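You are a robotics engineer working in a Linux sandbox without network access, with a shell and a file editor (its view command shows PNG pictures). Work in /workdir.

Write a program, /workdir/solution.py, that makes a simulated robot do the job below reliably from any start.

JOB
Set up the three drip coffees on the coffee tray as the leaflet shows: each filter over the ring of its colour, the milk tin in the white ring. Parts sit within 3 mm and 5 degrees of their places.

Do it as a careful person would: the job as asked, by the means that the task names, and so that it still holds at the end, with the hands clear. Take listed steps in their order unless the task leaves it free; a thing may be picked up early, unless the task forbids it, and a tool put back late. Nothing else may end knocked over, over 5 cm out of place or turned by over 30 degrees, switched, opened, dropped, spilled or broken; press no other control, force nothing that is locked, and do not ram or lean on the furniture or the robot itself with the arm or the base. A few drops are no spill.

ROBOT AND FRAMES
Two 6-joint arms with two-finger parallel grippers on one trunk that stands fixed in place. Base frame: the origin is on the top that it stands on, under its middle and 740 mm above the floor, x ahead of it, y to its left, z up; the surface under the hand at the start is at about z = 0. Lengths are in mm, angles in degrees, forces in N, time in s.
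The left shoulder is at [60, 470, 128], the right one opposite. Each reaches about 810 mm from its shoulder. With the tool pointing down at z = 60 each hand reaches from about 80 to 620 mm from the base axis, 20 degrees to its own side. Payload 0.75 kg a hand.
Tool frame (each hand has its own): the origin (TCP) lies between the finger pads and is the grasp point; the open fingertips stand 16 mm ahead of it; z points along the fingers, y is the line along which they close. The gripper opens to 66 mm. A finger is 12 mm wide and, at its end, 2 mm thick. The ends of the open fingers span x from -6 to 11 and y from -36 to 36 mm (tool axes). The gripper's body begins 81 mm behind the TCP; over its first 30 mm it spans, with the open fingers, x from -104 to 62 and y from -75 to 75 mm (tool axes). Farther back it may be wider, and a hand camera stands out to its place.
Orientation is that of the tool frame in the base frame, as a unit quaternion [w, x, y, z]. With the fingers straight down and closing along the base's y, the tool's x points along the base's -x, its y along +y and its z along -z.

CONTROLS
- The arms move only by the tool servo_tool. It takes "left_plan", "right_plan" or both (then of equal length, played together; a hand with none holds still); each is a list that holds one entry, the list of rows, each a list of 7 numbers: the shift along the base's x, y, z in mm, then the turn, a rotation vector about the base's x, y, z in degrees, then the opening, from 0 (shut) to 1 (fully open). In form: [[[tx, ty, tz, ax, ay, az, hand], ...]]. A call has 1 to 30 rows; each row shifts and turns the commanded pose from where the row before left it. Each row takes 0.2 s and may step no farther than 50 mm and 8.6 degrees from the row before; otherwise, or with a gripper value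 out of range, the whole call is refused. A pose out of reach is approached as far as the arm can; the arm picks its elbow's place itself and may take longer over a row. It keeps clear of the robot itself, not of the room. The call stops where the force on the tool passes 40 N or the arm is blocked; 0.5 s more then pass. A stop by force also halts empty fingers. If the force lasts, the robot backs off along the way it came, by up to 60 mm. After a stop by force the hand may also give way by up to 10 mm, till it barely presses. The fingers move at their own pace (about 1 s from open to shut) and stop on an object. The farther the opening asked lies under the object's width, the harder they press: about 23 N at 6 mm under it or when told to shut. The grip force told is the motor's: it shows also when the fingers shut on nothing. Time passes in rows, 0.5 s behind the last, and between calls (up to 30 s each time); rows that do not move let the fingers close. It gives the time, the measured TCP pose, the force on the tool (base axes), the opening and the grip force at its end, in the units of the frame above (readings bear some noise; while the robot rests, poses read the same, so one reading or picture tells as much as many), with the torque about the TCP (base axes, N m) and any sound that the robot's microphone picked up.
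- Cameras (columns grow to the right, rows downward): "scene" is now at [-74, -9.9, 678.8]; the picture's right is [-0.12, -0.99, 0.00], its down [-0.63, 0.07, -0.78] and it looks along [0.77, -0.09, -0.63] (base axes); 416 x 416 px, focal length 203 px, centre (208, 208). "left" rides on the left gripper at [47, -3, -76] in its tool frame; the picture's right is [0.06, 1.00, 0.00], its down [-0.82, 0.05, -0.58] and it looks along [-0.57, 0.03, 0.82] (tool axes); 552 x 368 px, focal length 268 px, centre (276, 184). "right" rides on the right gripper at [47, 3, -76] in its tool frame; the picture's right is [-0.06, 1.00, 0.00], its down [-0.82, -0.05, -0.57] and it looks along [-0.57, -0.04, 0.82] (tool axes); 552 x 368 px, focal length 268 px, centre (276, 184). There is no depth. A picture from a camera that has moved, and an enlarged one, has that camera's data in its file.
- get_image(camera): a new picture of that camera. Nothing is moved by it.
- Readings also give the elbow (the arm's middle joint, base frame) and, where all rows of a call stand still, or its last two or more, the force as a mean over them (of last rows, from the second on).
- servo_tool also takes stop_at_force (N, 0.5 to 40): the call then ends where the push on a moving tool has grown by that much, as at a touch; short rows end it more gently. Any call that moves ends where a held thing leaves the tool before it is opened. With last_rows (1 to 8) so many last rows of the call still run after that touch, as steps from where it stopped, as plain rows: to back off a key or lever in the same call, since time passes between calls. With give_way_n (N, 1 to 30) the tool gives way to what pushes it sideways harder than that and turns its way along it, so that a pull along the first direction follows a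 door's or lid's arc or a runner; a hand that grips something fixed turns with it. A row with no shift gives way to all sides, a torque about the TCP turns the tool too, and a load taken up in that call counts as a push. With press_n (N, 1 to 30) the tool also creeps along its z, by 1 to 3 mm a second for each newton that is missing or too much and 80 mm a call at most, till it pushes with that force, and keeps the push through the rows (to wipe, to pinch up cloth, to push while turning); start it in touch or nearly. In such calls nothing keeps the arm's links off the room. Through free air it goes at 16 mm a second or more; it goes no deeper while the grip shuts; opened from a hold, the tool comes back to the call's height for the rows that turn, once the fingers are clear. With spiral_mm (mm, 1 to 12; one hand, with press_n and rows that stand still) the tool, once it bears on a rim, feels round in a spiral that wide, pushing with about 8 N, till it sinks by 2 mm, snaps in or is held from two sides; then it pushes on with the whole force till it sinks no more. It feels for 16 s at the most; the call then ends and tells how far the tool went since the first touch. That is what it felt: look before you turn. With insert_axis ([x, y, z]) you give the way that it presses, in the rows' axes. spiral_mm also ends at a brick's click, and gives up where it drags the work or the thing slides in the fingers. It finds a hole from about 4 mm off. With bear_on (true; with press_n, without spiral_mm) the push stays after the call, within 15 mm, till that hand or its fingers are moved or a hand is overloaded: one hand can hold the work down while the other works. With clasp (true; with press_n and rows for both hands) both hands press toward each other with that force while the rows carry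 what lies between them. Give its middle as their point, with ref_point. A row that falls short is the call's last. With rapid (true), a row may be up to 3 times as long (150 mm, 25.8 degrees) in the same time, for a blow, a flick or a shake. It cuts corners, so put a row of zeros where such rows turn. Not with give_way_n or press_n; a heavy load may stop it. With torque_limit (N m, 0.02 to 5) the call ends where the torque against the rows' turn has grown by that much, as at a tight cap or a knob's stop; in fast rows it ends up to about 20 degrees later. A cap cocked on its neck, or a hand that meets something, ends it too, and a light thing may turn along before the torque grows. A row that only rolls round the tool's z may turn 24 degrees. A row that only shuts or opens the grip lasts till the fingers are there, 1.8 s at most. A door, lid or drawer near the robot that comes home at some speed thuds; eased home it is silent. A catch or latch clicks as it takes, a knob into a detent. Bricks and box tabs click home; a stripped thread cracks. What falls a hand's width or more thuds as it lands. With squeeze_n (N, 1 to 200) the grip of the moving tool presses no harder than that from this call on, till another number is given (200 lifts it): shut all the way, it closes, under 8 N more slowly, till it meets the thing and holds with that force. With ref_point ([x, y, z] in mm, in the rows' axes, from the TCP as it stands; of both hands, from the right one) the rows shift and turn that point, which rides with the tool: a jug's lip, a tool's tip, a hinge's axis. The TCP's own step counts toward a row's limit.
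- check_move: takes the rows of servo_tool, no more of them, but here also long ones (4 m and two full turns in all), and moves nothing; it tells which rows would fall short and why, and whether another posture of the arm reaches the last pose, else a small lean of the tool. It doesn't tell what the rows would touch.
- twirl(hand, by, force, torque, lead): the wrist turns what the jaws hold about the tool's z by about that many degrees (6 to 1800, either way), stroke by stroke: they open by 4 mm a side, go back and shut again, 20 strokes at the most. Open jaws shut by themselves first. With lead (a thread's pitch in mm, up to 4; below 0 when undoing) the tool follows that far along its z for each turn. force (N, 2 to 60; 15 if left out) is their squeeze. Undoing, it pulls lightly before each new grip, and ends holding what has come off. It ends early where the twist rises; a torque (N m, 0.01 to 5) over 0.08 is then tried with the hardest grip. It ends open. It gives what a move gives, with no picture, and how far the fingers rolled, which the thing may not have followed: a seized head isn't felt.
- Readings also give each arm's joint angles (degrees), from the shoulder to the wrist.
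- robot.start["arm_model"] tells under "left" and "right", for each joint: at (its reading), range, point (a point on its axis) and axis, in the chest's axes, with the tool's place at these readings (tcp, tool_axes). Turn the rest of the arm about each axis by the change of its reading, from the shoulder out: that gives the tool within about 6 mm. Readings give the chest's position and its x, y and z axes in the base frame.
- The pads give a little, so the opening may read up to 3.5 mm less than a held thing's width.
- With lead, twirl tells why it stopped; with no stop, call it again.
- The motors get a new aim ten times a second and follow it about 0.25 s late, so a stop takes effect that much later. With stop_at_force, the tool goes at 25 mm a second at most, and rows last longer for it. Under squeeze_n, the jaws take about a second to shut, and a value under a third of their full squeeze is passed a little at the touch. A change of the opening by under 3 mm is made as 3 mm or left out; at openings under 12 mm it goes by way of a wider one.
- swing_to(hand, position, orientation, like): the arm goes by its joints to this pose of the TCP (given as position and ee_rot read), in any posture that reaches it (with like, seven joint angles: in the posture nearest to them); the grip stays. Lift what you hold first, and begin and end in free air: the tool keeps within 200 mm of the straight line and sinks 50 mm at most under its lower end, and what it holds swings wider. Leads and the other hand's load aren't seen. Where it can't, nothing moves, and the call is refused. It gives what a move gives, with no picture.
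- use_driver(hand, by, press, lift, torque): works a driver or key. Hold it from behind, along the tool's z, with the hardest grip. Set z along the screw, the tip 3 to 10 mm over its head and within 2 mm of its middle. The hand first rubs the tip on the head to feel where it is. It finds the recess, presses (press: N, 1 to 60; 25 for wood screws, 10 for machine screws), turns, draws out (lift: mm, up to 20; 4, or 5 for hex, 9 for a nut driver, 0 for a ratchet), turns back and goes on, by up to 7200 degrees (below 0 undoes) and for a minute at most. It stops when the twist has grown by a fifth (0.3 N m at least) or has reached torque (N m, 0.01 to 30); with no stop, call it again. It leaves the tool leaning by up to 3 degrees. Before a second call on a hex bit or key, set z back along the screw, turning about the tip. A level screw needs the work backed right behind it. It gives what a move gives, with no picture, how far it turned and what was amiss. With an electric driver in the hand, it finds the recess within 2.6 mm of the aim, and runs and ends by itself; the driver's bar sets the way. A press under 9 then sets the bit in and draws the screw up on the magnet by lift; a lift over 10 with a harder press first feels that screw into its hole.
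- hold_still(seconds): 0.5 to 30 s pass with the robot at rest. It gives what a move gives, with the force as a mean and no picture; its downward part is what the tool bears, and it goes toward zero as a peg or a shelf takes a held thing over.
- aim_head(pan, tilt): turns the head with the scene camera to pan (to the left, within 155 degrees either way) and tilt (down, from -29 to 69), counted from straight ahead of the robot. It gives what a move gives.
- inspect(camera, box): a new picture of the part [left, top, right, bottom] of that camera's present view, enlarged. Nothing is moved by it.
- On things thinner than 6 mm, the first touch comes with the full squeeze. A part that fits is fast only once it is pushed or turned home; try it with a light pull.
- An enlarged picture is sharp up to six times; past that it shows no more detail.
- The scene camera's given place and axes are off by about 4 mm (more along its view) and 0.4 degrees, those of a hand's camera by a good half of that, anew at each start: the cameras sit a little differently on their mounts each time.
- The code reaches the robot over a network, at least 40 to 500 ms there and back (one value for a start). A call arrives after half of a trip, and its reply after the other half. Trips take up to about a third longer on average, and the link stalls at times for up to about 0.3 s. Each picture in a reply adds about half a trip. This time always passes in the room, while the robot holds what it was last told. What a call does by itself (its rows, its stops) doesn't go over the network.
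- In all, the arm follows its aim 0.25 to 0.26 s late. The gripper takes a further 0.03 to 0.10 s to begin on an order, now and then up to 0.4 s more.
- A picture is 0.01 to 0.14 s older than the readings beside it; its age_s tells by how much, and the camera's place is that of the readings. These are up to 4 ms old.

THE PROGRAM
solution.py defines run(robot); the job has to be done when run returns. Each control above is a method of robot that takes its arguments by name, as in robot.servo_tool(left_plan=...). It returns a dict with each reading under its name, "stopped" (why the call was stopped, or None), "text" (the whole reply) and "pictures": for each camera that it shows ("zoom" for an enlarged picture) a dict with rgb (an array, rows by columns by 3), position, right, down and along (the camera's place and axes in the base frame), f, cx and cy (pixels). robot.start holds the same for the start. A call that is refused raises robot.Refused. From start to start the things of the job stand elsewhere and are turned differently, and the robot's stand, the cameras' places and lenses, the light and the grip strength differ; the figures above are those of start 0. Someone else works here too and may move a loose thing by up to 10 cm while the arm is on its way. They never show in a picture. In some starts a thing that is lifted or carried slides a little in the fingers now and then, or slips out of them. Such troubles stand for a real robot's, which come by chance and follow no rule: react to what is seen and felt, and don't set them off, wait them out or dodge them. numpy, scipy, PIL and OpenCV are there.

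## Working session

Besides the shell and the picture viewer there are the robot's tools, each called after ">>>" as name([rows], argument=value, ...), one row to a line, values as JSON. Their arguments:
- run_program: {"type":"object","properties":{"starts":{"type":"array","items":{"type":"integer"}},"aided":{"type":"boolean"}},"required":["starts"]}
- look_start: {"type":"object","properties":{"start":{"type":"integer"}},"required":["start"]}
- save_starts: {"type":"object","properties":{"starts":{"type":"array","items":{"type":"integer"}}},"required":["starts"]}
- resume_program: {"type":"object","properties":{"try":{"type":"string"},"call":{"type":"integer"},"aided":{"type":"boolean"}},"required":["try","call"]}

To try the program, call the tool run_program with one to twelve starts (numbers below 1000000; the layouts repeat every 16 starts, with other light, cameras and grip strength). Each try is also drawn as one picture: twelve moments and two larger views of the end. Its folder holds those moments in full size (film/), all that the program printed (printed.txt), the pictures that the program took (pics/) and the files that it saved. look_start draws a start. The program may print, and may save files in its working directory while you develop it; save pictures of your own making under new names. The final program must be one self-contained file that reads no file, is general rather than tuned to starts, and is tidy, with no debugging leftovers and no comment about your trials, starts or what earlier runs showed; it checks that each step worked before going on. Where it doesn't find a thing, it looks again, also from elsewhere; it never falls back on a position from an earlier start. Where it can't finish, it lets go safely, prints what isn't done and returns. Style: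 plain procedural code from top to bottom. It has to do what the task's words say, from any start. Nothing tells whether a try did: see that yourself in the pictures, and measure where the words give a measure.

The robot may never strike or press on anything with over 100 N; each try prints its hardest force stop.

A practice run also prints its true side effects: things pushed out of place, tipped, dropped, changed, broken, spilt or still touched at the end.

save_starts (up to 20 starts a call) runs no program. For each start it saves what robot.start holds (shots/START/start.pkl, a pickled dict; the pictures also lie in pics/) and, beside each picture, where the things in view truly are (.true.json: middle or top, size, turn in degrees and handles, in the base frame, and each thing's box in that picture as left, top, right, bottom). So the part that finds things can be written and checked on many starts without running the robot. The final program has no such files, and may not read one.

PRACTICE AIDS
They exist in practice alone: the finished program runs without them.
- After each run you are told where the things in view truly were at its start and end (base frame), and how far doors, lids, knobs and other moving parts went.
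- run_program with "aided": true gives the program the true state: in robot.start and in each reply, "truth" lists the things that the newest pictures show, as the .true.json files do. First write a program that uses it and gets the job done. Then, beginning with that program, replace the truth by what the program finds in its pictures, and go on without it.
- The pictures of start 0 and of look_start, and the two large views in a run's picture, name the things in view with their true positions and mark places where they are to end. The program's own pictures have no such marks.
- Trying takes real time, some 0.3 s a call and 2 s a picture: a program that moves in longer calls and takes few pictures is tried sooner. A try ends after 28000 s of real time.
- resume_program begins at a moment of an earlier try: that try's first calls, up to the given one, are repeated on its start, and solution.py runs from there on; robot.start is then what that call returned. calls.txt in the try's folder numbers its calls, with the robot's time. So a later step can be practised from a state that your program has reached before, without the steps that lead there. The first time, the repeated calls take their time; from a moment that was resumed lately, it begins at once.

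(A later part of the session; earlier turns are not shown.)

```bash
cd /workdir; cat src/f_plan.py
```

```text
# ---------------------------------------------------------------- planning

# For each kind: how low the fingertips go on it, the top and the width of what they
# pinch, and how far the fingers open to take it and to let it go.
GRIPS = {"glass": (65, 80, 57.5, 66, 66), "tin": (35, 52, 50, 66, 62),
         "plate": (10, 17, 56, 66, 66), "chamber": (47, 62, 57, 66, 66),
         "disc": (23.5, 32, 12.8, 34, 18), "lid": (18, 29, 15, 36, 28)}
# For each kind: what it sits in, its height over that part's underside, and how deep it dips in.
SEATS = {"tin": ("ring", 0, 12), "glass": ("ring", 0, 12), "plate": ("glass", 73.5, 6.5),
         "chamber": ("plate", 8.5, 8.5), "disc": ("chamber", 22, 40), "lid": ("chamber", 56, 6)}
STEPS = [("tin", "glass"), ("plate",), ("chamber",), ("disc",), ("lid",)]
LEANS = np.array([0, 8, 14, 19, 24, 28, 32, 36, 40, 44, 48, 52, 56, 60, 64, 68]) * DEG
SWERVES = np.arange(-96, 97, 12) * DEG
BACK_OFF, LIFT, HOVER = 50.0, 16.0, 10.0
SPARE_REACH, AMPLE_ROOM = 7.0, 16.0
EXTRA_MOVE, AWKWARD = 3.0, 12.0


def distance_map(profile):
    """The distance from a part over (height + 100, radius), at two cells a millimetre."""
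    free = np.ones((560, 280), np.uint8)
    cv2.fillPoly(free, [np.int32(np.rint(np.array(profile) * 2 + [0, 200]))], 0)
    return cv2.distanceTransform(free, cv2.DIST_L2, cv2.DIST_MASK_PRECISE) / 2


DISTANCES = {kind: distance_map(shape["solid"]) for kind, shape in SHAPES.items()}


def clearance(points, margins, parts, blocks=()):
    """For each row of points, the least distance to the parts and blocks, less the margins."""
    shape, points = points.shape[:2], points.reshape(-1, 3)
    margins = np.tile(margins, shape[0])
    gaps = margins + AMPLE_ROOM
    for planes in blocks:
        gaps = np.minimum(gaps, (planes[:, :3] @ points.T + planes[:, 3:]).max(0))
    beyond = np.sum(points ** 2, 1) - (gaps.clip(0) + 52) ** 2
    for part in parts:
        middle = middle_of(part)
        near = np.flatnonzero(beyond + middle @ middle < points @ (2 * middle))
        for kind, origin, axes in pieces_of(part) if len(near) else []:
            local = (points[near] - origin) @ axes
            row = np.clip(2 * local[:, 2] + 200.5, 0, 559).astype(int)
            column = np.minimum(2 * np.hypot(local[:, 0], local[:, 1]) + 0.5, 279).astype(int)
            gaps[near] = np.minimum(gaps[near], DISTANCES[kind][row, column])
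    return (gaps - margins).reshape(shape).min(1)


def ground_of(world):
    """The table, the mat and the tray, as blocks."""
    mat = slab(*[(z, MAT_FROM[0], MAT_TO[0], MAT_FROM[1], MAT_TO[1]) for z in (0, -50)])
    tray = slab(*[(z, -TRAY_HALF, TRAY_HALF, -TRAY_HALF, TRAY_HALF) for z in (0, -50)])
    return [np.array([[0, 0, 1.0, 0]])] + [
        placed_planes(planes_of(corners), world[name]["p"], world[name]["R"])
        for name, corners in (("mat", mat), ("tray", tray))]


def skin_of_part(part):
    """Points all over a part, in its own frame."""
    around = np.linspace(0, 2 * np.pi, 16, endpoint=False)
    points = []
    for kind, origin, axes in pieces_of(dict(part, p=np.zeros(3), R=np.eye(3))):
        profile = np.array(SHAPES[kind]["solid"], float)
        for r, z in np.vstack([profile, (profile[1:] + profile[:-1]) / 2]):
            points.append(np.c_[r * np.cos(around), r * np.sin(around), np.full(16, z)] @ axes.T + origin)
    return np.vstack(points)


def robot_points(hand, poses, opening, load=None):
    """Points on the arm and its load at each pose, and the room that each point needs."""
    load = np.zeros((0, 3)) if load is None else load
    finger = FINGER_SKIN + [0, opening / 2, 0]
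    finger_margin = 1 + np.clip(-10 - FINGER_SKIN[:, 2], 0, 50) / 10
    tool = np.vstack([finger, finger * [1, -1, 1], GRIPPER_SKIN, load])
    margins = np.r_[finger_margin, finger_margin, np.full(len(GRIPPER_SKIN), 7.0), np.zeros(len(load)),
                    np.full(10, 18.0), np.linspace(52, 36, 10)]
    shares = np.linspace(0, 1, 10)[:, None]
    points = []
    for position, axes in poses:
        q, _ = inverse(hand, position, axes)
        beam = about_z(q[0]) @ about_y(q[1])[:, 2] * UPPER_ARM
        shoulder, elbow, wrist = forward(hand, q)[3][1:4]
        points.append(np.vstack([tool @ axes.T + position, shoulder + (0.3 + 0.7 * shares) * beam,
                                 elbow + shares * (wrist - elbow)]))
    return np.array(points), margins


def heading_of(hand, position):
    return np.arctan2(position[1] - SHOULDER[hand][1], position[0] - SHOULDER[hand][0])


def yaw_of(axes):
    return np.arctan2(axes[1, 0], axes[0, 0])


def aligning(start, end):
    """The least turn that takes one direction to another."""
    hinge = np.cross(start, end)
    return turn(unit(hinge) * np.arctan2(np.linalg.norm(hinge), start @ end))


def shifted(pose, shift):
    return pose[0] + shift, pose[1]


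def backed_off(pose, distance):
    return shifted(pose, -distance * pose[1][:, 2])


def gripping(part, lean, azimuth):
    """The tool's pose that pinches the part in the middle of the pads."""
    low, top = GRIPS[part["kind"]][:2]
    pad = PAD @ pointing(0, lean).T
    height = low - pad[:, 2].min()
    ahead = pad[pad[:, 2] + height < top, 0].mean()
    frame = aligning(UP, part["R"][:, 2]) @ about_z(azimuth)
    return part["p"] + frame @ [-ahead, 0, height], frame @ pointing(0, lean)


def hold_of(pose, part):
    """The part's place and axes in the tool's frame."""
    return (part["p"] - pose[0]) @ pose[1], pose[1].T @ part["R"]


def pose_cost(hand, pose, rise, opening, touching, others, world):
    """How awkward it is to work at this pose, from above and from behind; None if it can't be."""
    poses = [backed_off(pose, share * BACK_OFF) for share in (0, 0.2, 0.5, 1)] + [shifted(pose, rise * UP)]
    reach = min(reach_left(hand, poses[k]) for k in (4, 0, 3))
    if reach < SPARE_REACH:
        return None
    points, margins = robot_points(hand, poses, opening)
    if clearance(points[:3], margins, touching, world["ground"]).min() < 0:
        return None
    room = clearance(points, margins, others, [world["leaflet"]]).min()
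    if room < 2:
        return None
    return max(0, 14 - room) ** 2 / 15 + max(0, 25 - reach) ** 2 / 50


def setting_down(goal, lean, azimuth):
    """The part as it is let go at the goal.

    Leaning fingers reach less deep into a chamber, and a flat part that is held very
    much from the side meets the mat with its far edge first.
    """
    if goal["kind"] == "disc" and goal.get("seat"):
        return dict(goal, p=goal["p"] + UP * np.interp(lean / DEG, [14, 24, 44, 56], [0, 2.5, 9, 13]))
    if goal.get("seat") or HEIGHT[goal["kind"]] > 40:
        return goal
    tipped = max(0, lean - 52 * DEG)
    return dict(goal, p=goal["p"] + UP * FOOT * np.sin(tipped),
                R=turn(about_z(azimuth)[:, 1] * tipped) @ goal["R"])


def moves_for(world, part, goal, others, hands=HANDS):
    """The ways for one hand to take the part to the goal, from the easiest on."""
    kind, seat = part["kind"], goal.get("seat")
    _, _, _, wide, release = GRIPS[kind]
    over = goal["p"][2] + HOVER + (SEATS[kind][2] if seat is not None else 0)
    near_goal = [other for other in others if other is not seat]
    costs, guesses, ready = {}, [], []
    for hand in hands:
        farthest = max(np.linalg.norm((body["p"] - SHOULDER[hand])[:2]) for body in (part, goal))
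        first, second = heading_of(hand, part["p"]), heading_of(hand, goal["p"])
        for lean, swerve in itertools.product(LEANS, SWERVES):
            if farthest > 600 + 215 * np.sin(lean + np.arccos(min(1, part["R"][2, 2]))):
                continue
            fall = setting_down(goal, lean, 0)["p"][2] - goal["p"][2]
            if kind == "chamber":
                turned = first + swerve + yaw_of(goal["R"]) - yaw_of(part["R"]) - second
                last_swerves = [(turned + np.pi / 2) % np.pi - np.pi / 2]
            else:
                last_swerves = SWERVES[3:-3]
            for last in last_swerves:
                effort = (8 + 10 * lean ** 2) * lean ** 2 + 2.5 * swerve ** 2 + 6 * last ** 2
                effort += fall
                guesses.append((effort, hand, lean, first + swerve, second + last))
    for effort, hand, lean, take, put in sorted(guesses) + [(np.inf,) + (None,) * 4]:
        ready.sort(key=lambda move: move["cost"])
        while ready and ready[0]["cost"] <= effort:
            yield ready.pop(0)
        if hand is None:
            break
        landed = setting_down(goal, lean, put)
        rise = over - landed["p"][2]
        if ("put", hand, lean, put) not in costs:
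            costs["put", hand, lean, put] = pose_cost(
                hand, gripping(landed, lean, put), rise, release,
                [landed] + [seat] * (seat is not None), near_goal, world)
        if costs["put", hand, lean, put] is None:
            continue
        if ("take", hand, lean, take) not in costs:
            under = [other for other in others if other is part.get("seat")]
            costs["take", hand, lean, take] = pose_cost(
                hand, gripping(part, lean, take), LIFT, wide, [part] + under,
                [other for other in others if other is not part.get("seat")], world)
        if costs["take", hand, lean, take] is not None:
            cost = effort + costs["put", hand, lean, put] + costs["take", hand, lean, take]
            ready.append({"cost": cost, "hand": hand, "lean": lean, "take": take, "put": put,
                          "part": part, "goal": landed, "rise": rise})


def poses_between(hand, start, end, shares):
    """Poses on the straight way; the tool turns the way that the wrist can follow."""
    first, last = heading_of(hand, start[0]), heading_of(hand, end[0])
    relative = about_z(-first) @ start[1]
    twist = turn_of(about_z(-last) @ end[1] @ relative.T)
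    return [(start[0] + share * (end[0] - start[0]),
             about_z(first + share * (last - first)) @ turn(share * twist) @ relative)
            for share in shares]


def distance_between(start, end):
    """The way from pose to pose, with a degree of turn counted as four millimetres."""
    return max(np.linalg.norm(end[0] - start[0]),
               4 * np.linalg.norm(turn_of(end[1] @ start[1].T)) / DEG)


def raised(hand, pose, height, drawn_in):
    """The pose lifted to a height, and drawn in as far as it must be to stay in reach."""
    inward = -about_z(heading_of(hand, pose[0]))[:, 0]
    pose = shifted(pose, max(0, height - pose[0][2]) * UP + drawn_in * inward)
    for _ in range(12):
        missing = SPARE_REACH - inverse(hand, *pose)[1]
        if missing <= 0:
            break
        pose = shifted(pose, (missing + 2) * inward)
    return pose


def route(world, hand, start, end, opening, obstacles, load=None):
    """The corners of a low way from pose to pose that keeps clear of things, or None."""
    blocks = world["ground"] + [world["leaflet"]]
    ends = clearance(*robot_points(hand, [start, end], opening, load), obstacles, blocks)
    for wanted, drawn_in, height in itertools.product((14, 7), (0, 60), range(30, 330, 20)):
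        if height < min(start[0][2], end[0][2]) - 20:
            continue
        corners = [start, raised(hand, start, height, drawn_in), raised(hand, end, height, drawn_in), end]
        poses = [pose for a, b in zip(corners, corners[1:]) for pose in poses_between(
            hand, a, b, np.linspace(0, 1, int(distance_between(a, b) / 14) + 2)[1:])]
        if min(reach_left(hand, pose) for pose in poses) < min(4, reach_left(hand, start)):
            continue
        places = np.array([pose[0] for pose in poses])
        needed = np.minimum(ends[0] - 1 + 0.25 * np.linalg.norm(places - start[0], axis=1),
                            ends[1] - 1 + 0.25 * np.linalg.norm(places - end[0], axis=1))
        room = clearance(*robot_points(hand, poses, opening, load), obstacles, blocks)
        if (room >= np.minimum(needed, wanted)).all():
            return corners[1:]
    return None


def load_of(part, hold):
    return skin_of_part(part) @ hold[1].T + hold[0]


def can_carry(world, move, others):
    """Whether there is a way from the lifted part to the place over its goal."""
    taking = gripping(move["part"], move["lean"], move["take"])
    putting = gripping(move["goal"], move["lean"], move["put"])
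    load = load_of(move["part"], hold_of(taking, move["part"]))
    return route(world, move["hand"], shifted(taking, LIFT * UP), shifted(putting, move["rise"] * UP),
                 GRIPS[move["part"]["kind"]][2], others, load) is not None


def best_move(world, part, goal, others, hands=HANDS):
    for move in itertools.islice(moves_for(world, part, goal, others, hands), 0, 24, 3):
        if can_carry(world, move, others):
            return move
    return None


def placed_part(world, kind, ring):
    """The part of this kind that is set up over the ring, or the ring itself."""
    if kind == "ring":
        return world["rings"][ring]
    return next((part for part in world["parts"]
                 if part["kind"] == kind and part.get("ring") == ring), None)


def rings_for(kind):
    return ("white",) if kind == "tin" else COLOURS


def goal_of(world, kind, ring):
    """Where a part of this kind belongs over the ring, by what stands there so far."""
    below, height, _ = SEATS[kind]
    seat = placed_part(world, below, ring) or goal_of(world, below, ring)
    inward = (world["rings"][ring]["p"] - seat["p"]) * [1, 1, 0]
    place = seat["p"] + height * UP + unit(inward) * min(0.5, np.linalg.norm(inward))
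    goal = new_part(kind, None, place, world["tray"]["R"] @ about_z(np.pi / 2))
    return dict(goal, seat=seat, ring=ring, handles=True)


def open_goals(world, kinds):
    return [goal_of(world, kind, ring) for kind in kinds for ring in rings_for(kind)
            if placed_part(world, kind, ring) is None]


def standing(world, but=None):
    return [part for part in world["parts"] + list(world["rings"].values()) if part is not but]


def foreseen(world, part, goal):
    """What will stand around when the part's turn comes, at the most."""
    step = next(k for k, kinds in enumerate(STEPS) if part["kind"] in kinds)
    earlier = sum(STEPS[:step], ())
    staying = [other for other in standing(world, part)
               if other["kind"] not in earlier or other.get("ring")]
    coming = [other for other in open_goals(world, earlier + STEPS[step])
              if other["ring"] != goal["ring"] or other["kind"] not in (goal["kind"], goal["seat"]["kind"])]
    return staying + coming


def later_cost(world, part, goal, hands=HANDS):
    """The cost of taking the part straight to its goal when its turn comes."""
    move = best_move(world, part, goal, foreseen(world, part, goal), hands)
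    return np.inf if move is None else move["cost"]


def known_cost(world, part, goal):
    costs = part.setdefault("costs", {})
    if goal["ring"] not in costs:
        costs[goal["ring"]] = later_cost(world, part, goal)
    return costs[goal["ring"]]


def pairings(world, kind):
    """The loose parts of a kind, each with its goal and the cost of taking it straight there."""
    parts = [part for part in world["parts"] if part["kind"] == kind and not part.get("ring")]
    goals = open_goals(world, [kind])
    costs = {(i, j): known_cost(world, part, goal) for i, part in enumerate(parts)
             for j, goal in enumerate(goals) if part["colour"] in (None, goal["ring"])}
    orders = [list(enumerate(order)) for order in itertools.permutations(range(len(goals)), len(parts))]
    best = min((order for order in orders if all(pair in costs for pair in order)), default=[],
               key=lambda order: sum(min(costs[i, j], 30) + 0.002 * np.linalg.norm(
                   parts[i]["p"] - goals[j]["p"]) for i, j in order))
    return [(parts[i], goals[j], costs[i, j]) for i, j in sorted(best, key=lambda pair: pair[1])]


def room_at(world, part, spot):
    """The free room around the part if it stood at the spot."""
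    size = 40 if part["kind"] == "chamber" else RADIUS[part["kind"]]
    return min(np.linalg.norm((spot - middle_of(other))[:2]) - RADIUS[other["kind"]]
               for other in world["parts"] + [dict(part, p=np.full(3, 1e4))] if other is not part) - size


def free_spots(world, part):
    """Level places on the mat with room around them, each with the room that it has."""
    mat, tray = world["mat"], world["tray"]
    spots = []
    for x, y in itertools.product(np.arange(MAT_FROM[0] + FOOT + 8, MAT_TO[0] - FOOT - 6, 18),
                                  np.arange(MAT_FROM[1] + FOOT + 8, MAT_TO[1] - FOOT - 6, 18)):
        spot = mat["p"] + mat["R"] @ [x, y, 0]
        off_tray = np.maximum(np.abs((spot - tray["p"]) @ tray["R"])[:2] - TRAY_HALF, 0)
        room = min(np.linalg.norm(off_tray) - RADIUS[part["kind"]], room_at(world, part, spot))
        if room > 8:
            spots.append((spot, room))
    return spots


def stretch(hand, place):
    """A rough cost of working that far from the shoulder."""
    return (max(0, np.linalg.norm((place - SHOULDER[hand])[:2]) - 540) / 70) ** 2


def stop_at(part, spot, hand, goal):
    """The part as it should stand at a spot for this hand to take it on to the goal."""
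    swing = heading_of(hand, spot) - heading_of(hand, goal["p"])
    return dict(part, p=np.array(spot), R=about_z(swing) @ goal["R"], seat=None, ring=None)


def parking_move(world, part, goal):
    """A move to a spot on the mat from which the part can later be taken to its goal."""
    guesses = [(min(stretch(first, part["p"]) + stretch(first, spot) for first in HANDS)
                + 2 * stretch(second, spot) + 2 * stretch(second, goal["p"])
                + max(0, 35 - room) / 6 + np.linalg.norm(spot - part["p"]) / 300, second, tuple(spot), room)
               for spot, room in free_spots(world, part) for second in HANDS]
    tried, found = [], []
    for _, second, spot, room in sorted(guesses):
        if len(tried) == 14 or len(found) == 3:
            break
        if any(hand == second and np.hypot(spot[0] - x, spot[1] - y) < 40 for hand, x, y, _ in tried):
            continue
        tried.append((second, *spot))
        stop = stop_at(part, spot, second, goal)
        move = best_move(world, part, stop, standing(world, part))
        then = dict(world, parts=[stop] + [other for other in world["parts"] if other is not part])
        if move and (onward := later_cost(then, stop, goal, [second])) < np.inf:
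            found.append(dict(move, cost=move["cost"] + max(0, 25 - room) / 6 + EXTRA_MOVE + onward))
    return min(found, key=lambda move: move["cost"], default=None)


def passing_move(world, part, goal):
    """A move to a spot that both hands reach, from which the other hand can park the part."""
    spots = sorted(free_spots(world, part), key=lambda pair: max(0, 35 - pair[1]) / 6 + sum(
        stretch(hand, pair[0]) for hand in HANDS))
    spots = [spot for spot, _ in spots[:9:4]]
    if room_at(world, part, world["tray"]["p"]) > 20:
        spots.insert(0, world["tray"]["p"])
    second = min(HANDS, key=lambda hand: stretch(hand, goal["p"]))
    for spot in spots:
        stop = stop_at(part, spot, second, goal)
        move = best_move(world, part, stop, standing(world, part))
        then = dict(world, parts=[stop] + [other for other in world["parts"] if other is not part])
        if move and (onward := parking_move(then, stop, goal)):
            return dict(move, cost=move["cost"] + EXTRA_MOVE + onward["cost"])
    return None


def fetching_move(world, part, goal, cost):
    """A first move that makes the part's way to its goal cheaper than the given cost, or None."""
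    best = None
    for search in (parking_move, passing_move):
        move = search(world, part, goal) if cost > AWKWARD else None
        if move and move["cost"] < cost:
            best, cost = move, move["cost"]
    return best


def next_move(world):
    """The next move: fetching a part that lies badly, or the next part in the leaflet's order."""
    kinds = next(kinds for kinds in STEPS if open_goals(world, kinds))
    pairs = [pair for step in STEPS for kind in step for pair in pairings(world, kind)]
    for part, goal, _ in pairs:
        if part["p"][2] > TRAY_TOP - 5 and (move := parking_move(world, part, goal)):
            return move
    for part, goal, cost in pairs:
        if "weighed" not in part["costs"]:
            if move := fetching_move(world, part, goal, cost):
                return move
            part["costs"]["weighed"] = True
    due = [(part, goal) for part, goal, _ in pairs if part["kind"] in kinds]
    for part, goal in due:
        if move := best_move(world, part, goal, standing(world, part)):
            return move
    for part, goal in due:
        if move := fetching_move(world, part, goal, np.inf):
            return move
    return None
```

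```bash
cd /workdir; cat src/g_motion.py src/h_look.py src/i_job.py
```

```text
# ---------------------------------------------------------------- moving an arm

# The hand lies off its reading by: joint offsets, sag of four joints per N m, shift and
# tilt of the shoulder, shift and tilt of the tool, and a rest that holds only nearby.
ERROR_SIZES = np.r_[np.array([1, 1, 1, 2, 2, 3, 0.3, 0.5, 2, 2]) * DEG, 6, 6, 3, 0.5 * DEG, 0.5 * DEG,
                    0.7, 0.7, 0.7, 0.3 * DEG, 0.3 * DEG, [0.5] * 3, [0.12 * DEG] * 3]
NEARBY = slice(20, 26)
# A joint rests behind its command by a sag, and by friction against its last motion.
JOINT_SAG = np.array([0, -1.25, -0.55, 0, -0.1, 0]) * DEG
JOINT_FRICTION = np.array([0.22, 0.72, 0.46, 0.01, 0.1, 0.2]) * DEG
SQUEEZE = 16


def new_arm(hand, reply):
    arm = {"hand": hand, "errors": np.zeros(len(ERROR_SIZES)), "spread": np.diag(ERROR_SIZES ** 2),
           "sag": JOINT_SAG.copy(), "friction": JOINT_FRICTION.copy(), "opening": FULL_OPENING,
           "held": None, "looked_from": np.zeros(3)}
    note_reading(arm, reply)
    return arm


def note_reading(arm, reply):
    hand = arm["hand"]
    w, x, y, z = reply[hand + "_ee_rot"]
    arm["read"] = np.array(reply[hand + "_position"], float), Rotation.from_quat([x, y, z, w]).as_matrix()
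    arm["q"] = inverse(hand, *arm["read"])[0]
    arm["width"] = reply[hand + "_opening"]
    arm["posture"] = list(reply[hand + "_joint angles"])


def true_pose(hand, q, errors):
    """Where the tool truly is at these joint readings."""
    sag = np.r_[0, errors[6:10], 0] * gravity_torques(hand, q)
    position, axes = forward(hand, q + errors[:6] + sag)[:2]
    tilt = turn([*errors[13:15], 0])
    position = tilt @ (position + axes @ errors[15:18] - SHOULDER[hand]) + SHOULDER[hand]
    return (position + errors[10:13] + errors[20:23],
            turn(errors[23:]) @ tilt @ axes @ turn([*errors[18:20], 0]))


def pose_of(arm):
    return true_pose(arm["hand"], arm["q"], arm["errors"])


def twist_between(start, end):
    return np.r_[end[0] - start[0], turn_of(end[1] @ start[1].T)]


def joints_for(arm, pose):
    """The readings at which the tool truly takes the pose; short of reach it leans more."""
    hand, aim = arm["hand"], pose
    for _ in range(3):
        q = inverse(hand, *aim)[0]
        read, true = forward(hand, q), true_pose(hand, q, arm["errors"])
        aim = read[0] + pose[0] - true[0], pose[1] @ true[1].T @ read[1]
    for _ in range(12):
        q, left_over = inverse(hand, *aim)
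        if left_over > 2:
            break
        aim = aim[0], turn(about_z(q[0])[:, 1] * (left_over - 2.5) / WRIST) @ aim[1]
    return q


def lag_scale(arm, q):
    torques = gravity_torques(arm["hand"], q)
    return np.array([1, torques[1] / 7.2, torques[2] / 3.7, 1, 1, 1])


def command_for(arm, q, directions):
    """The command that brings the joints to q when they come in these directions."""
    command = q + (arm["sag"] + directions * arm["friction"]) * lag_scale(arm, q)
    command[2] = max(command[2], LOWEST[2])
    return forward(arm["hand"], command)[:2]


def swing(robot, arm, command):
    """Moves the arm by its joints, which also makes its commanded pose known."""
    x, y, z, w = Rotation.from_matrix(command[1]).as_quat().tolist()
    reply = robot.swing_to(hand=arm["hand"], position=command[0].tolist(), orientation=[w, x, y, z],
                           like=arm["posture"])
    note_reading(arm, reply)
    arm["command"] = command


def send(robot, arm, commands):
    """Plays commanded poses as rows. Returns whether they ran without a stop."""
    rows = []
    for command in commands:
        twist = twist_between(arm["command"], command) / [1, 1, 1, DEG, DEG, DEG]
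        count = int(max(np.linalg.norm(twist[:3]) / 48, np.linalg.norm(twist[3:]) / 8.4)) + 1
        rows += [[*(twist / count).tolist(), arm["opening"] / FULL_OPENING]] * count
        arm["command"] = command
    for first in range(0, len(rows), 30):
        reply = robot.servo_tool(**{arm["hand"] + "_plan": [rows[first:first + 30]]}, squeeze_n=SQUEEZE)
        note_reading(arm, reply)
        if reply["stopped"]:
            swing(robot, arm, command_for(arm, arm["q"], 0))
            return False
    return True


def follow(robot, arm, corners, in_free_air=True):
    """Takes the tool along straight legs, each begun and ended slowly."""
    pose, q, commands = pose_of(arm), arm["q"], []
    for corner in corners:
        way = distance_between(pose, corner)
        times = np.linspace(0, 1, int(min(27, 2 + way / 40 + 0.7 * np.sqrt(way))) + 1)
        shares = times ** 2 * (3 - 2 * times)
        path = np.array([q] + [joints_for(arm, each)
                               for each in poses_between(arm["hand"], pose, corner, shares[1:])])
        directions = np.clip(np.diff(path, axis=0) / np.diff(shares)[:, None] / (0.04 * DEG), -1, 1)
        leg = [command_for(arm, q, 0.7 * directions[0])]
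        leg += [command_for(arm, each, direction) for each, direction in zip(path[1:], directions)]
        if len(commands) + len(leg) > 29:
            if not send(robot, arm, commands):
                return False
            commands = []
        pose, q, commands = corner, path[-1], commands + leg
    if not send(robot, arm, commands):
        return False
    miss = (q - arm["q"]) / np.maximum(lag_scale(arm, q), 0.5)
    if in_free_air:
        miss = np.clip(miss, -0.5 * DEG, 0.5 * DEG) * np.abs(directions[-1])
        arm["sag"] += 0.3 * miss
        arm["friction"] = np.maximum(arm["friction"] + 0.1 * miss * directions[-1], 0)
    return True


def reach_for(robot, arm, pose, tolerance):
    """Takes the tool straight to a pose, and mends what it misses by more than the tolerance."""
    for _ in range(5):
        if not follow(robot, arm, [pose]):
            return False
        if np.linalg.norm((pose_of(arm)[0] - pose[0]) / tolerance) < 1:
            break
    return np.linalg.norm(pose_of(arm)[0] - pose[0]) < 6


def set_opening(robot, arm, opening):
    arm["opening"] = opening
    return send(robot, arm, [arm["command"]] * 2)


def travel(robot, world, arm, pose):
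    """Takes the hand and what it holds to a pose, over the things in between."""
    held = arm["held"]
    load = None if held is None else load_of(held, arm["hold"])
    opening = arm["width"] if held else max(arm["width"], arm["opening"])
    corners = route(world, arm["hand"], pose_of(arm), pose, opening, standing(world, held), load)
    if corners is None:
        return False
    ways = [distance_between(a, b) for a, b in zip([pose_of(arm)] + corners, corners)]
    return follow(robot, arm, [corner for corner, way in zip(corners[:-1], ways) if way > 1] + [pose])


def park(robot, world, arm):
    """Takes the hand out of the way and out of the head camera's sight."""
    home = HOME[arm["hand"]], pointing(0, 0)
    if distance_between(pose_of(arm), home) > 50 and not travel(robot, world, arm, home):
        follow(robot, arm, [raised(arm["hand"], pose_of(arm), 300, 0), home])


# ---------------------------------------------------------------- looking with a hand

def find_mount(arm, picture):
    """Where the hand's camera truly sits on the tool, by how it sees the open fingers."""
    view = view_of(picture)
    view["p"], view["R"] = hold_of(arm["read"], view)
    fingers = dict(new_part("fingers", None, [0, 0, 0]), lines=FINGER_LINES)
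    steps = np.c_[view["R"].T * [[0.6], [0.6], [1.5]], np.zeros((3, 3))]
    twist, _ = best_twist(view, *visible_outline(view, fingers, []),
                          twist_grid((steps[0], 12), (steps[1], 12), (steps[2], 6)), np.zeros(3), 1.2)
    shift_body(view, -twist, np.zeros(3))
    share, _ = fit([(view, fingers)], [loose([view], 3, 0.3, [0, 0, 10])], [], (3, 2, 1.5))[0]
    return share, (view["p"], view["R"])


def carried(pose, hold):
    """The place and axes of something that rides with the tool."""
    return {"p": pose[0] + pose[1] @ hold[0], "R": pose[1] @ hold[1]}


def hand_view(arm, picture):
    view = dict(view_of(picture), **carried(pose_of(arm), arm["mount"]))
    position, axes = arm["mount"]
    view["blocks"] = gripper_blocks((-position @ axes, axes.T), arm["width"], 1.5, False)
    return view


def fade_nearby_error(arm):
    """Lets go of the error that held only where the hand last looked from."""
    position = pose_of(arm)[0]
    kept = 0.95 * np.exp(-np.linalg.norm(position - arm["looked_from"]) / 150)
    arm["looked_from"] = position
    arm["errors"][NEARBY] *= kept
    arm["spread"][NEARBY] *= kept
    arm["spread"][:, NEARBY] *= kept
    arm["spread"][NEARBY, NEARBY] += (1 - kept ** 2) * np.diag(ERROR_SIZES[NEARBY] ** 2)


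def error_slopes(arm):
    """How the tool's true pose changes with each of the arm's errors."""
    pose = pose_of(arm)
    return np.array([twist_between(pose, true_pose(arm["hand"], arm["q"], arm["errors"] + step)) / step.sum()
                     for step in np.diag(0.01 * ERROR_SIZES)]).T


def coarse_twist(view, sightings, parts, spread, pivot):
    """The twist of the hand, within its spread, that lays the known things on the edges."""
    outlines = [visible_outline(view, part, parts) for _, part in sightings]
    points, tangents = (np.vstack(each) for each in zip(*outlines))
    if len(points) < 30:
        return np.zeros(6)
    sample = points[::len(points) // 60 + 1]
    slopes = np.array([(project(view, pivot + (sample - pivot) @ turn(step[3:]).T + step[:3])
                        - project(view, sample)).ravel() / 1e-4 for step in 1e-4 * np.eye(6)]).T
    root = np.linalg.cholesky(spread)
    _, sizes, ways = np.linalg.svd(slopes @ root / np.sqrt(len(sample)), full_matrices=False)
    axes = [(root @ way * 3 / count, count) for way, size, most in zip(ways, sizes, (22, 22, 5, 3))
            if (count := min(most, int(1.5 * size)))]
    if not axes:
        return np.zeros(6)
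    return -best_twist(view, points, tangents, twist_grid(*axes), pivot, 1.5)[0]


def in_sight(view, parts, farthest):
    middles = np.array([middle_of(part) for part in parts])
    depths = (middles - view["p"]) @ view["R"][:, 2]
    seen = inside(view, project(view, middles), -80) & (depths > 20) & (depths < farthest)
    return [part for part, shows in zip(parts, seen) if shows]


def between_pads(part, pose):
    """The unknown for a held part: it can shift and swing along the pads, but hardly across."""
    unknown = loose([part], [3, 0.6, 3], [1.5, 4, 1.5], pose[0] + 10 * pose[1][:, 2])
    frame = np.kron(np.eye(2), pose[1])
    unknown["prior"] = frame @ unknown["prior"] @ frame.T
    return unknown


def find_held(view, part, pose, others):
    """Fits the held part; if it isn't where it was, searches along the pads. Returns its share."""
    share, _ = fit([(view, part)], [between_pads(part, pose)], others)[0]
    if share < 0.7:
        trial, pivot = dict(part), pose[0] + 10 * pose[1][:, 2]
        x, y, z = pose[1].T
        twists = twist_grid((np.r_[x, 0, 0, 0], 10), (np.r_[z, 0, 0, 0], 12), (np.r_[0, 0, 0, 2 * DEG * y], 12))
        points, tangents = visible_outline(view, trial, others)
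        if len(points) > 10:
            shift_body(trial, best_twist(view, points, tangents, twists, pivot, 2.0)[0], pivot)
        better, _ = fit([(view, trial)], [between_pads(trial, pose)], others)[0]
        if better > share + 0.1:
            part.update(p=trial["p"], R=trial["R"])
            share = better
    return share


def look(robot, world, arm, watched=None, shift=1.0, degrees=0.2):
    """Takes a picture with the hand and learns from it where the hand truly is.

    The held part and the watched one are fitted too, the latter as far as the shift and
    the degrees allow. Both get "share", the share of their outline that was found.
    Returns that share for all else in sight.
    """
    fade_nearby_error(arm)
    picture = robot.get_image(camera=arm["hand"])["pictures"][arm["hand"]]
    view, pose, held = hand_view(arm, picture), pose_of(arm), arm["held"]
    riders = [view]
    if held:
        held.update(carried(pose, arm["hold"]))
        held["share"] = find_held(view, held, pose, standing(world, held))
        arm["hold"] = hold_of(pose, held)
        riders.append(held)
    marks = [part if part is watched else dict(part)
             for part in in_sight(view, standing(world, held), 650)]
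    if not marks:
        return 0
    slopes = error_slopes(arm)
    spread = slopes @ arm["spread"] @ slopes.T
    hand = {"bodies": riders, "pivot": pose[0], "prior": np.linalg.inv(spread)}
    sightings = [(view, mark) for mark in marks]
    hand["twist"] = coarse_twist(view, sightings, marks + riders[1:], spread, pose[0])
    for body in riders:
        shift_body(body, hand["twist"], pose[0])
    unknowns = [hand] + [loose([mark], shift, degrees, mark["p"]) if mark is watched
                         else loose([mark], [0.5, 0.5, 0.3], 0.2, mark["p"]) for mark in marks]
    support = fit(sightings, unknowns, marks + riders[1:], (7, 5, 3, 2, 1.5, 1.5))
    for mark, (share, count) in zip(marks, support):
        mark["share"], mark["count"] = share, count
    found = sum(share * count for share, count in support) / (sum(count for _, count in support) + 20)
    if found > 0.3:
        gain = arm["spread"] @ slopes.T @ hand["prior"]
        arm["errors"] += gain @ hand["twist"]
        arm["spread"] -= gain @ (spread - hand["spread"]) @ gain.T
    return found


def get_bearings(robot, world, arm):
    """Finds the camera's mount, then the arm's errors from two high views of the tray."""
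    hand, tray = arm["hand"], world["tray"]["p"]
    mounts = []
    for distance, height, lean, swerve in ((400, 210, 0, 0), (480, 190, 22, 8)):
        heading = heading_of(hand, tray) * (0.6 if lean == 0 else 1)
        place = SHOULDER[hand] * [1, 1, 0] + about_z(heading) @ [distance, 0, height]
        travel(robot, world, arm, (place, pointing(heading + swerve * DEG, lean * DEG)))
        if max([share for share, _ in mounts], default=0) < 0.8:
            mounts.append(find_mount(arm, robot.get_image(camera=hand)["pictures"][hand]))
            arm["mount"] = max(mounts, key=lambda pair: pair[0])[1]
        look(robot, world, arm)


# ---------------------------------------------------------------- keeping track of the table

def survey(robot, world):
    """With both hands parked, an enlarged view of the whole work area."""
    for arm in world["arms"].values():
        park(robot, world, arm)
    whole = robot.get_image(camera="scene")["pictures"]["scene"]
    world.setdefault("head", view_of(whole))
    corners = box_corners([*WORK_AREA[0], 0], [*WORK_AREA[1], 90])
    return head_view(world, stitched(whole, head_tiles(robot, world, corners, 70)))


def first_survey(robot, world):
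    """Finds the tray, the mat, the leaflet and the parts. Returns whether the tray was found."""
    view = survey(robot, world)
    found = find_rings(view, [])
    if found is None:
        return False
    world["rings"], world["tray"] = found
    world["parts"] = []
    world["mat"] = find_mat(view, world["tray"])
    refine_head(view, world, False)
    world["mat"] = find_mat(view, world["tray"])
    world["parts"] = find_parts(view, world, all_wanted(), WORK_AREA, list(world["rings"].values()))
    refine_head(view, world, False)
    world["mat"] = find_mat(view, world["tray"])
    refine_head(view, world, True)
    world["leaflet"], world["ground"] = find_leaflet(world["head"]), ground_of(world)
    return True


def missing_parts(world):
    wanted = all_wanted()
    for part in world["parts"]:
        wanted.remove((part["kind"], part["colour"]))
    return wanted


def resurvey(robot, world):
    """Looks over the table again, and finds anew the loose parts that aren't where they were."""
    view = survey(robot, world)
    for part in [part for part in world["parts"] if not part.get("ring")]:
        trial = dict(part)
        share, count = fit([(view, trial)], [freedom(world, trial)], standing(world, part))[0]
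        if share < 0.4 and count > 25:
            world["parts"] = [other for other in world["parts"] if other is not part]
        else:
            part.update(p=trial["p"], R=trial["R"])
    world["parts"] += find_parts(view, world, missing_parts(world), WORK_AREA, standing(world))
    for part in world["parts"]:
        part["costs"] = {}


# ---------------------------------------------------------------- taking and setting down

def take(robot, world, arm, move):
    """Grips and lifts the part. Returns what went wrong, or None."""
    part = move["part"]
    _, _, width, wide, _ = GRIPS[part["kind"]]
    arm["opening"] = wide
    if not travel(robot, world, arm, backed_off(gripping(part, move["lean"], move["take"]), BACK_OFF)):
        return "no way to the part"
    seen = dict(part, share=0)
    around = dict(world, parts=[seen] + [other for other in world["parts"] if other is not part])
    look(robot, around, arm, seen, 1.0, 0.3 if rests_level(world, part) else 3.0)
    if seen["share"] < 0.45:
        return "the part isn't where it was"
    part.update(p=seen["p"], R=seen["R"])
    pose = gripping(part, move["lean"], move["take"])
    if not (reach_for(robot, arm, backed_off(pose, 22), 2.0) and reach_for(robot, arm, pose, [1.2, 1.2, 1.2])):
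        follow(robot, arm, [backed_off(pose, BACK_OFF)])
        return "the hand was stopped"
    set_opening(robot, arm, 0)
    if abs(arm["width"] + 1 - width) > 4.5:
        set_opening(robot, arm, wide)
        follow(robot, arm, [backed_off(pose, BACK_OFF)])
        return "the fingers didn't close on the part"
    pose = pose_of(arm)
    pinched = part["p"] + part["R"][:, 2] * GRIPS[part["kind"]][0]
    part["p"] = part["p"] - pose[1][:, 1] * ((pinched - pose[0]) @ pose[1][:, 1])
    arm["held"], arm["hold"] = part, hold_of(pose, part)
    rise = LIFT + (SEATS[part["kind"]][2] if part.get("seat") else 0)
    part.update(seat=None, costs={})
    follow(robot, arm, [shifted(pose, rise * UP)])
    return check_hold(robot, world, arm)


def check_hold(robot, world, arm, seat=None):
    """Looks how the part sits in the fingers. Returns what went wrong, or None."""
    if arm["width"] < GRIPS[arm["held"]["kind"]][2] - 6:
        return "the part slipped out"
    look(robot, world, arm, seat, 0.5)
    return None if arm["held"]["share"] > 0.35 else "the part can't be made out in the fingers"


def putting(arm, move, goal):
    """The tool's pose that sets the part, as it is held, at the goal."""
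    axes = gripping(goal, move["lean"], move["put"])[1]
    axes = aligning(axes @ arm["hold"][1][:, 2], goal["R"][:, 2]) @ axes
    if goal["kind"] == "chamber":
        off = yaw_of(goal["R"]) - yaw_of(axes @ arm["hold"][1])
        axes = about_z((off + np.pi / 2) % np.pi - np.pi / 2) @ axes
    return goal["p"] - axes @ arm["hold"][0], axes


def present_goal(world, move):
    """The move's goal by the latest knowledge of its seat."""
    goal = move["goal"]
    if goal.get("ring") is None:
        return goal
    return setting_down(goal_of(world, goal["kind"], goal["ring"]), move["lean"], move["put"])


def put(robot, world, arm, move):
    """Carries the held part to its goal and lowers it. Returns what went wrong, or None."""
    goal, rise = move["goal"], move["rise"]
    seat = goal.get("seat") if goal.get("seat") and goal["seat"]["kind"] != "ring" else None
    if not travel(robot, world, arm, shifted(putting(arm, move, goal), rise * UP)):
        return "the part didn't get to its place"
    if trouble := check_hold(robot, world, arm, seat):
        return trouble
    pose = putting(arm, move, present_goal(world, move))
    if not reach_for(robot, arm, shifted(pose, (rise - HOVER + 4) * UP), [0.7, 0.7, 2.0]):
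        return "the hand was stopped"
    if goal["kind"] == "disc" and seat:
        reach_for(robot, arm, shifted(pose, 8 * UP), [1.0, 1.0, 3.0])
    follow(robot, arm, [shifted(pose, -0.5 * UP)], in_free_air=False)
    for _ in range(3):
        if trouble := check_hold(robot, world, arm):
            return trouble
        pose = putting(arm, move, present_goal(world, move))
        if pose_of(arm)[0][2] - pose[0][2] < 1.0:
            return None
        follow(robot, arm, [shifted(pose, -1.5 * UP)], in_free_air=False)
    return None


def let_go(robot, world, arm, move):
    """Opens the fingers, backs off, and looks whether the part stands where it should."""
    part, goal = arm["held"], present_goal(world, move)
    part.update(carried(pose_of(arm), arm["hold"]))
    set_opening(robot, arm, GRIPS[part["kind"]][4])
    arm["held"] = None
    follow(robot, arm, [backed_off(pose_of(arm), BACK_OFF)])
    if goal.get("ring"):
        goal = goal_of(world, part["kind"], goal["ring"])
    height = goal["p"][2] if goal.get("ring") else MAT_TOP if goal["p"][2] < TRAY_TOP - 3 else TRAY_TOP
    part.update(p=np.r_[part["p"][:2], height], R=about_z(yaw_of(part["R"])), share=0)
    look(robot, world, arm, part, [2, 2, 1], [1.5, 1.5, 3])
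    part["seat"] = goal.get("seat")
    tilt = np.arccos(min(1, part["R"][2, 2]))
    if part["share"] < 0.35 or abs(part["p"][2] - height) > 1.6 or tilt > 3 * DEG:
        return "the part doesn't sit right"
    part.update(p=np.r_[part["p"][:2], height], R=about_z(yaw_of(part["R"])), ring=goal.get("ring"))
    return None


def do_move(robot, world, move):
    """Takes a part and sets it down. Returns what went wrong, or None."""
    arm = world["arms"][move["hand"]]
    for other in world["arms"].values():
        if other is not arm:
            park(robot, world, other)
    if "mount" not in arm:
        get_bearings(robot, world, arm)
    trouble = take(robot, world, arm, move) or put(robot, world, arm, move)
    if trouble is None:
        return let_go(robot, world, arm, move)
    if arm["held"]:
        set_opening(robot, arm, GRIPS[arm["held"]["kind"]][4])
        arm["held"] = None
        follow(robot, arm, [backed_off(pose_of(arm), BACK_OFF)])
    return trouble


def run(robot):
    world = {"arms": {hand: new_arm(hand, robot.start) for hand in HANDS}}
    rows = [[[0, 0, 20, 0, 0, 0, 1]] * 2]
    robot.servo_tool(left_plan=rows, right_plan=rows)
    for hand, arm in world["arms"].items():
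        swing(robot, arm, (HOME[hand], pointing(0, 0)))
    robot.aim_head(pan=-6, tilt=50)
    first_survey(robot, world)
    troubles = 0
    while open_goals(world, COUNT) and troubles < 5:
        move = next_move(world)
        trouble = do_move(robot, world, move) if move else "no move was found"
        if trouble:
            print(trouble)
            troubles += 1
            resurvey(robot, world)
    for arm in world["arms"].values():
        park(robot, world, arm)
```

```bash
cd /workdir; cat dev/x_log.py dev/replay.py dev/build.sh dev/track.py dev/lib.py dev/showlook.py; cat dev/x_exp1.py
```

```text
# ======== dev logging
import pickle as _pk, time as _tm, traceback as _tb, copy as _cp
_LOG=[]; _SNAP={}; _TXT=[]; _S={'n':0,'truth':[], 't0':_tm.process_time()}
def note(*a):
    _TXT.append('%3d '%_S['n']+' '.join(str(x) for x in a))
def _strip(r): return dict(r,pictures={k:{a:b for a,b in p.items() if a!='rgb'} for k,p in r.get('pictures',{}).items()})
class _Rec:
    def __init__(s,robot):
        s.r=robot; s.start=robot.start; s.Refused=robot.Refused; _LOG.append(('start',{},_strip(robot.start)))
    def __getattr__(s,name):
        f=getattr(s.r,name)
        def g(**kw):
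            _S['n']+=1
            r=f(**kw); _LOG.append((name,kw,_strip(r)))
            if r.get('stopped'): note('STOPPED',name,r['stopped'])
            if 'time' in r: _S['time']=r['time']
            for k in r:
                if 'sound' in k or 'hear' in k: note('SOUND',r[k])
            return r
        return g
def _nm(p): return p['kind']+':'+str(p['colour'] or '')
_look0,_do0,_run0,_reach0,_res0,_follow0=look,do_move,run,reach_for,resurvey,follow
def look(robot,world,arm,watched=None,*a,**k):
    np.set_printoptions(precision=1,suppress=True,linewidth=200)
    _SNAP[_S['n']+1]=_cp.deepcopy(({k:v for k,v in world.items() if k!='head'},arm,watched,a))
    p0=pose_of(arm); h0=arm.get('hold'); w0=None if watched is None else dict(watched)
    f=_look0(robot,world,arm,watched,*a,**k); d=twist_between(p0,pose_of(arm)); t='   look f%.2f d%s %s'%(f,d[:3],d[3:]/DEG)
    if arm['held']: d=twist_between(h0,arm['hold']); t+=' held %.2f %s %s w%.1f'%(arm['held']['share'],d[:3],d[3:]/DEG,arm['width'])
    if watched is not None: d=twist_between((w0['p'],w0['R']),(watched['p'],watched['R'])); t+=' %s %.2f/%d %s %s'%(watched['kind'],watched.get('share',0),watched.get('count',0),d[:3],d[3:]/DEG)
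    note(t); return f
def reach_for(robot,arm,pose,tol):
    n=_S['n']; r=_reach0(robot,arm,pose,tol); note('   reach',r,_S['n']-n,pose_of(arm)[0]-pose[0]); return r
def follow(robot,arm,corners,in_free_air=True):
    r=_follow0(robot,arm,corners,in_free_air)
    if not in_free_air or not r: note('   follow',r,pose_of(arm)[0]-corners[-1][0])
    return r
def resurvey(robot,world,*a,**k):
    old=[(p,p['p'].copy()) for p in world['parts']]; r=_res0(robot,world,*a,**k)
    note('RESURVEY gone',[(_nm(p),q.round().tolist()) for p,q in old if not any(p is o for o in world['parts'])],'new',[(_nm(p),p['p'].round().tolist()) for p in world['parts'] if not any(p is o for o,_ in old)],'missing',missing_parts(world)); return r
def do_move(robot,world,m):
    _S['world']=world; p,g,h=m['part'],m['goal'],m['hand']
    note('MOVE t%.0f'%_S.get('time',0),_nm(p),p['p'].round(),'->',g.get('ring') or g['p'].round(),h,'lean %.0f take %.0f put %.0f cost %.0f'%(m['lean']/DEG,(m['take']-heading_of(h,p['p']))/DEG,(m['put']-heading_of(h,g['p']))/DEG,m['cost']))
    t=_do0(robot,world,m)
    if t: note('TROUBLE',t)
    elif p.get('ring'): note('   ok off',(p['p']-world['rings'][p['ring']]['p']).round(1),'yaw %.1f'%((yaw_of(p['R'])-yaw_of(world['tray']['R']))/DEG%180-90) if p['kind']=='chamber' else '')
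    return t
def run(robot):
    try: _run0(_Rec(robot))
    except Exception: note(_tb.format_exc()); print(_tb.format_exc()[-600:])
    note('END cpu %.0f'%(_tm.process_time()-_S['t0']))
    if type(robot).__name__!='Replay':
        open('notes.txt','w').write('\n'.join(_TXT)+'\n'); _pk.dump((_LOG,_SNAP,{k:v for k,v in _S.get('world',{}).get('head',{}).items() if k in('p','R','f','centre')}),open('log.pkl','wb'))
# from replay import *; G=load(run); R=Replay(run); G['run'](R)   (uses the run's own solution.py)
import pickle,glob,os,cv2,numpy as np
class Done(BaseException): pass
def pictures_by_call(run,L):
    files=sorted(glob.glob(f'/workdir/runs/{run}/pics/*.png'),key=lambda f:int(os.path.basename(f).split('_')[0]))
    out={}; k=0
    files=[f for f in files if not os.path.basename(f).startswith('000_')]
    for n,(name,kw,r) in enumerate(L):
        if n==0: continue
        for cam in r.get('pictures',{}):
            out[n,cam]=files[k]; k+=1
    assert k==len(files),(k,len(files))
    return out
class Replay:
    class Refused(Exception): pass
    def __init__(s,run,stop=None):
        s.L,s.S,s.H=pickle.load(open(f'/workdir/runs/{run}/log.pkl','rb')); s.n=0; s.stop=stop
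        s.files=pictures_by_call(run,s.L); s.start=s.L[0][2]
    def reply(s,n):
        r=s.L[n][2]
        return dict(r,pictures={c:dict(p,rgb=cv2.imread(s.files[n,c])[:,:,::-1].copy()) for c,p in r.get('pictures',{}).items()})
    def __getattr__(s,name):
        def g(**kw):
            s.n+=1
            if s.stop and s.n>s.stop or s.n>=len(s.L): raise Done()
            assert s.L[s.n][0]==name,(s.n,name,s.L[s.n][0])
            return s.reply(s.n)
        return g
def load(run):
    G={'__name__':'sol'}; exec(compile(open(f'/workdir/runs/{run}/solution.py').read(),'sol','exec'),G); return G
#!/bin/bash
# dev/build.sh [extra files]: solution.py = src parts + extras
cd /workdir
cat src/[a-y]_*.py "$@" > solution.py
python3 -m py_compile solution.py && echo built $(wc -l < solution.py) lines
# track.py RUN... : changes of parts on the tray over time (needs aided run)
import pickle,sys,re,numpy as np
def placed(truth):
    tray=[t for t in truth if 'tray' in t['name']]
    out={}
    for t in truth:
        c=np.array(t['centre']); k=[k for k in('glass','tin','plate','chamber','disc','lid') if k in t['name'].split()]
        if not k or not TR: continue
        d=(c[:2]-TR[0])@TR[1]
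        if np.abs(np.abs(d)-52).max()<8 and abs(c[2]-dict(glass=62,tin=48,plate=105,chamber=135,disc=142,lid=175)[k[0]])<3.5:
            ring={(1,1):'white',(1,-1):'teal',(-1,1):'gold',(-1,-1):'red'}[tuple(np.sign(d).astype(int))]
            out[k[0]+':'+ring]=(d-52*np.sign(d),(t['yaw']-TR[2]+90)%180-90 if k[0]=='chamber' else 0,t['tilt'],c[2])
    return out
for run in sys.argv[1:]:
    L,S,H=pickle.load(open(f'/workdir/runs/{run}/log.pkl','rb')); TR=None; last={}; hist={}
    notes=open(f'/workdir/runs/{run}/notes.txt').read().split('\n')
    moves=[(int(l.split()[0]),l.split()[3].split(':')[0]+':'+l.split('->')[1].split()[0]) for l in notes if ' MOVE ' in l]
    oks=[(int(l.split()[0]),l.split('off')[1]) for l in notes if 'ok off' in l]
    for n,(name,kw,r) in enumerate(L):
        if not r.get('pictures'): continue
        for t in r.get('truth',[]):
            if 'tray' in t['name']: a=np.radians(t['yaw']-90); TR=(np.array(t['centre'][:2]),np.array([[np.cos(a),-np.sin(a)],[np.sin(a),np.cos(a)]]),t['yaw'])
        for k,v in placed(r.get('truth',[])).items():
            if k not in last or np.abs(v[0]-last[k][0]).max()>.1 or abs(v[1]-last[k][1])>.5 or v[2]!=last[k][2]:
                mv=[m for c,m in moves if c<n][-1]
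                hist.setdefault(k,[]).append('%d%s(%.0f,%.0f%s%s)'%(n,'' if mv==k else '['+mv+']',*v[0],' y%d'%v[1] if 'cham' in k else '',' t%d'%v[2] if v[2] else '')); last[k]=v
    print('==',run)
    for k,h in hist.items():
        est=[o for c,o in oks if [m for cc,m in moves if cc<c][-1]==k]
        print('  %-13s'%k,' '.join(h),'| est',re.sub(' +',' ',est[-1]) if est else '')
import glob,pickle,sys,json
sys.path.insert(0,'/workdir/dev')
for _f in sorted(glob.glob('/workdir/src/[a-y]_*.py')): exec(compile(open(_f).read(),_f,'exec'))
np.set_printoptions(precision=2,suppress=True,linewidth=200)
def truth_parts(things):
    out=[]
    for t in things:
        n=t['name']; c=np.array(t['centre'])
        if 'tray' in n:
            for col,dx,dy in (('white',1,1),('teal',1,-1),('gold',-1,1),('red',-1,-1)):
                out.append(new_part('ring',col,[c[0]+52*dx,c[1]+52*dy,22]))
            continue
        kind=[k for k in ('glass','tin','plate','chamber','disc','lid') if k in n.split()]
        if not kind: continue
        kind=kind[0]; col=n.split()[0] if kind in('plate','chamber','lid') else None
        p=new_part(kind,col,c-[0,0,HEIGHT[kind]/2],about_z(t['yaw']*DEG)); p['tilt']=t['tilt']; p['handles']=True
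        out.append(p)
    return out
def draw(view,parts,scale=2,only=None,col=(255,0,255)):
    im=cv2.resize(view['rgb'][:,:,::-1],None,fx=scale,fy=scale,interpolation=cv2.INTER_CUBIC)
    for part in (only or parts):
        P,T=visible_outline(view,part,parts)
        for u in project(view,P):
            x,y=np.rint((u+.5)*scale-.5).astype(int); im[y:y+1+(scale>1),x:x+1+(scale>1)]=col
    return im
def mat(q): return Rotation.from_quat([q[1],q[2],q[3],q[0]]).as_matrix()
def shade(view,im,D=300):
    h,w=view['rgb'].shape[:2]; uu,vv=np.meshgrid(np.arange(w),np.arange(h))
    d=np.c_[(uu.ravel()-view['centre'][0])/view['f'],(vv.ravel()-view['centre'][1])/view['f'],np.ones(h*w)]@view['R'].T
    m=hidden_by_blocks(view['p']+D*d,view['p'],view['blocks']).reshape(h,w).astype(np.uint8)
    m=cv2.resize(m,im.shape[1::-1],interpolation=cv2.INTER_NEAREST)
    cv2.drawContours(im,cv2.findContours(m,cv2.RETR_LIST,cv2.CHAIN_APPROX_NONE)[0],-1,(0,255,0),1); return im
# showlook.py RUN n1 n2 ... : redo these looks with the present src and draw the outlines
from lib import *
from replay import *
import copy
def redo(R,n):
    world,arm,watched,a=copy.deepcopy(R.S[n]); R.n=n-1
    f=look(R,world,arm,watched,*a); pic=R.reply(n)['pictures'][arm['hand']]
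    if arm['held']: arm['held'].update(carried(pose_of(arm),arm['hold']))
    return world,arm,watched,hand_view(arm,pic),f
if __name__=='__main__':
    R=Replay(sys.argv[1]); ims=[]
    for n in map(int,sys.argv[2:]):
        world,arm,watched,view,f=redo(R,n); parts=standing(world)
        im=draw(view,parts,1.5 if 0 else 1,only=in_sight(view,parts,650)); cv2.putText(im,'%d f%.2f'%(n,f),(4,360),0,.5,(0,255,255),1); ims.append(im)
    cols=min(3,len(ims)); ims+=[ims[0]*0]*(-len(ims)%cols)
    cv2.imwrite('/workdir/viz/a.png',np.vstack([np.hstack(ims[i:i+cols]) for i in range(0,len(ims),cols)]))


import pickle
def run(robot):
    log=[]
    arm=new_arm('right',robot.start)
    rows = [[[0, 0, 20, 0, 0, 0, 1]] * 2]
    robot.servo_tool(left_plan=rows, right_plan=rows)
    def go(tag,rows):
        r=robot.servo_tool(right_plan=[rows]); 
        for row in rows: arm['command']=(arm['command'][0]+row[:3],turn(np.array(row[3:6])*DEG)@arm['command'][1])
        note_reading(arm,r); log.append((tag,inverse('right',*arm['command'])[0],np.array(r['right_joint angles']),arm['read'],arm['command'],r['time']))
    def toq(tag,q,n=1,still=0):
        t=twist_between(arm['command'],forward('right',q)[:2])/[1,1,1,DEG,DEG,DEG]
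        go(tag,[[*(t/n).tolist(),1]]*n+[[0,0,0,0,0,0,1]]*still)
    for q0 in ([10,30,37,0,85,0],[10,5,75,10,60,0]):
        q=np.array(q0)*DEG
        swing(robot,arm,forward('right',q)[:2])
        for k in range(8): go('still',[[0,0,0,0,0,0,1]])
        for k in range(2):
            r=robot.hold_still(seconds=2); note_reading(arm,r); log.append(('hold',inverse('right',*arm['command'])[0],np.array(r['right_joint angles']),arm['read'],arm['command'],r['time']))
        for j,step,n in ((0,.1,10),(1,.25,10),(2,.25,10),(4,.2,5)):
            for s in (1,-1):
                for k in range(n):
                    q[j]+=s*step*DEG; toq('j%d'%j,q)
        for k in range(4): go('still4',[[0,0,0,0,0,0,1]]*4)
    pickle.dump(log,open('log.pkl','wb'))
```

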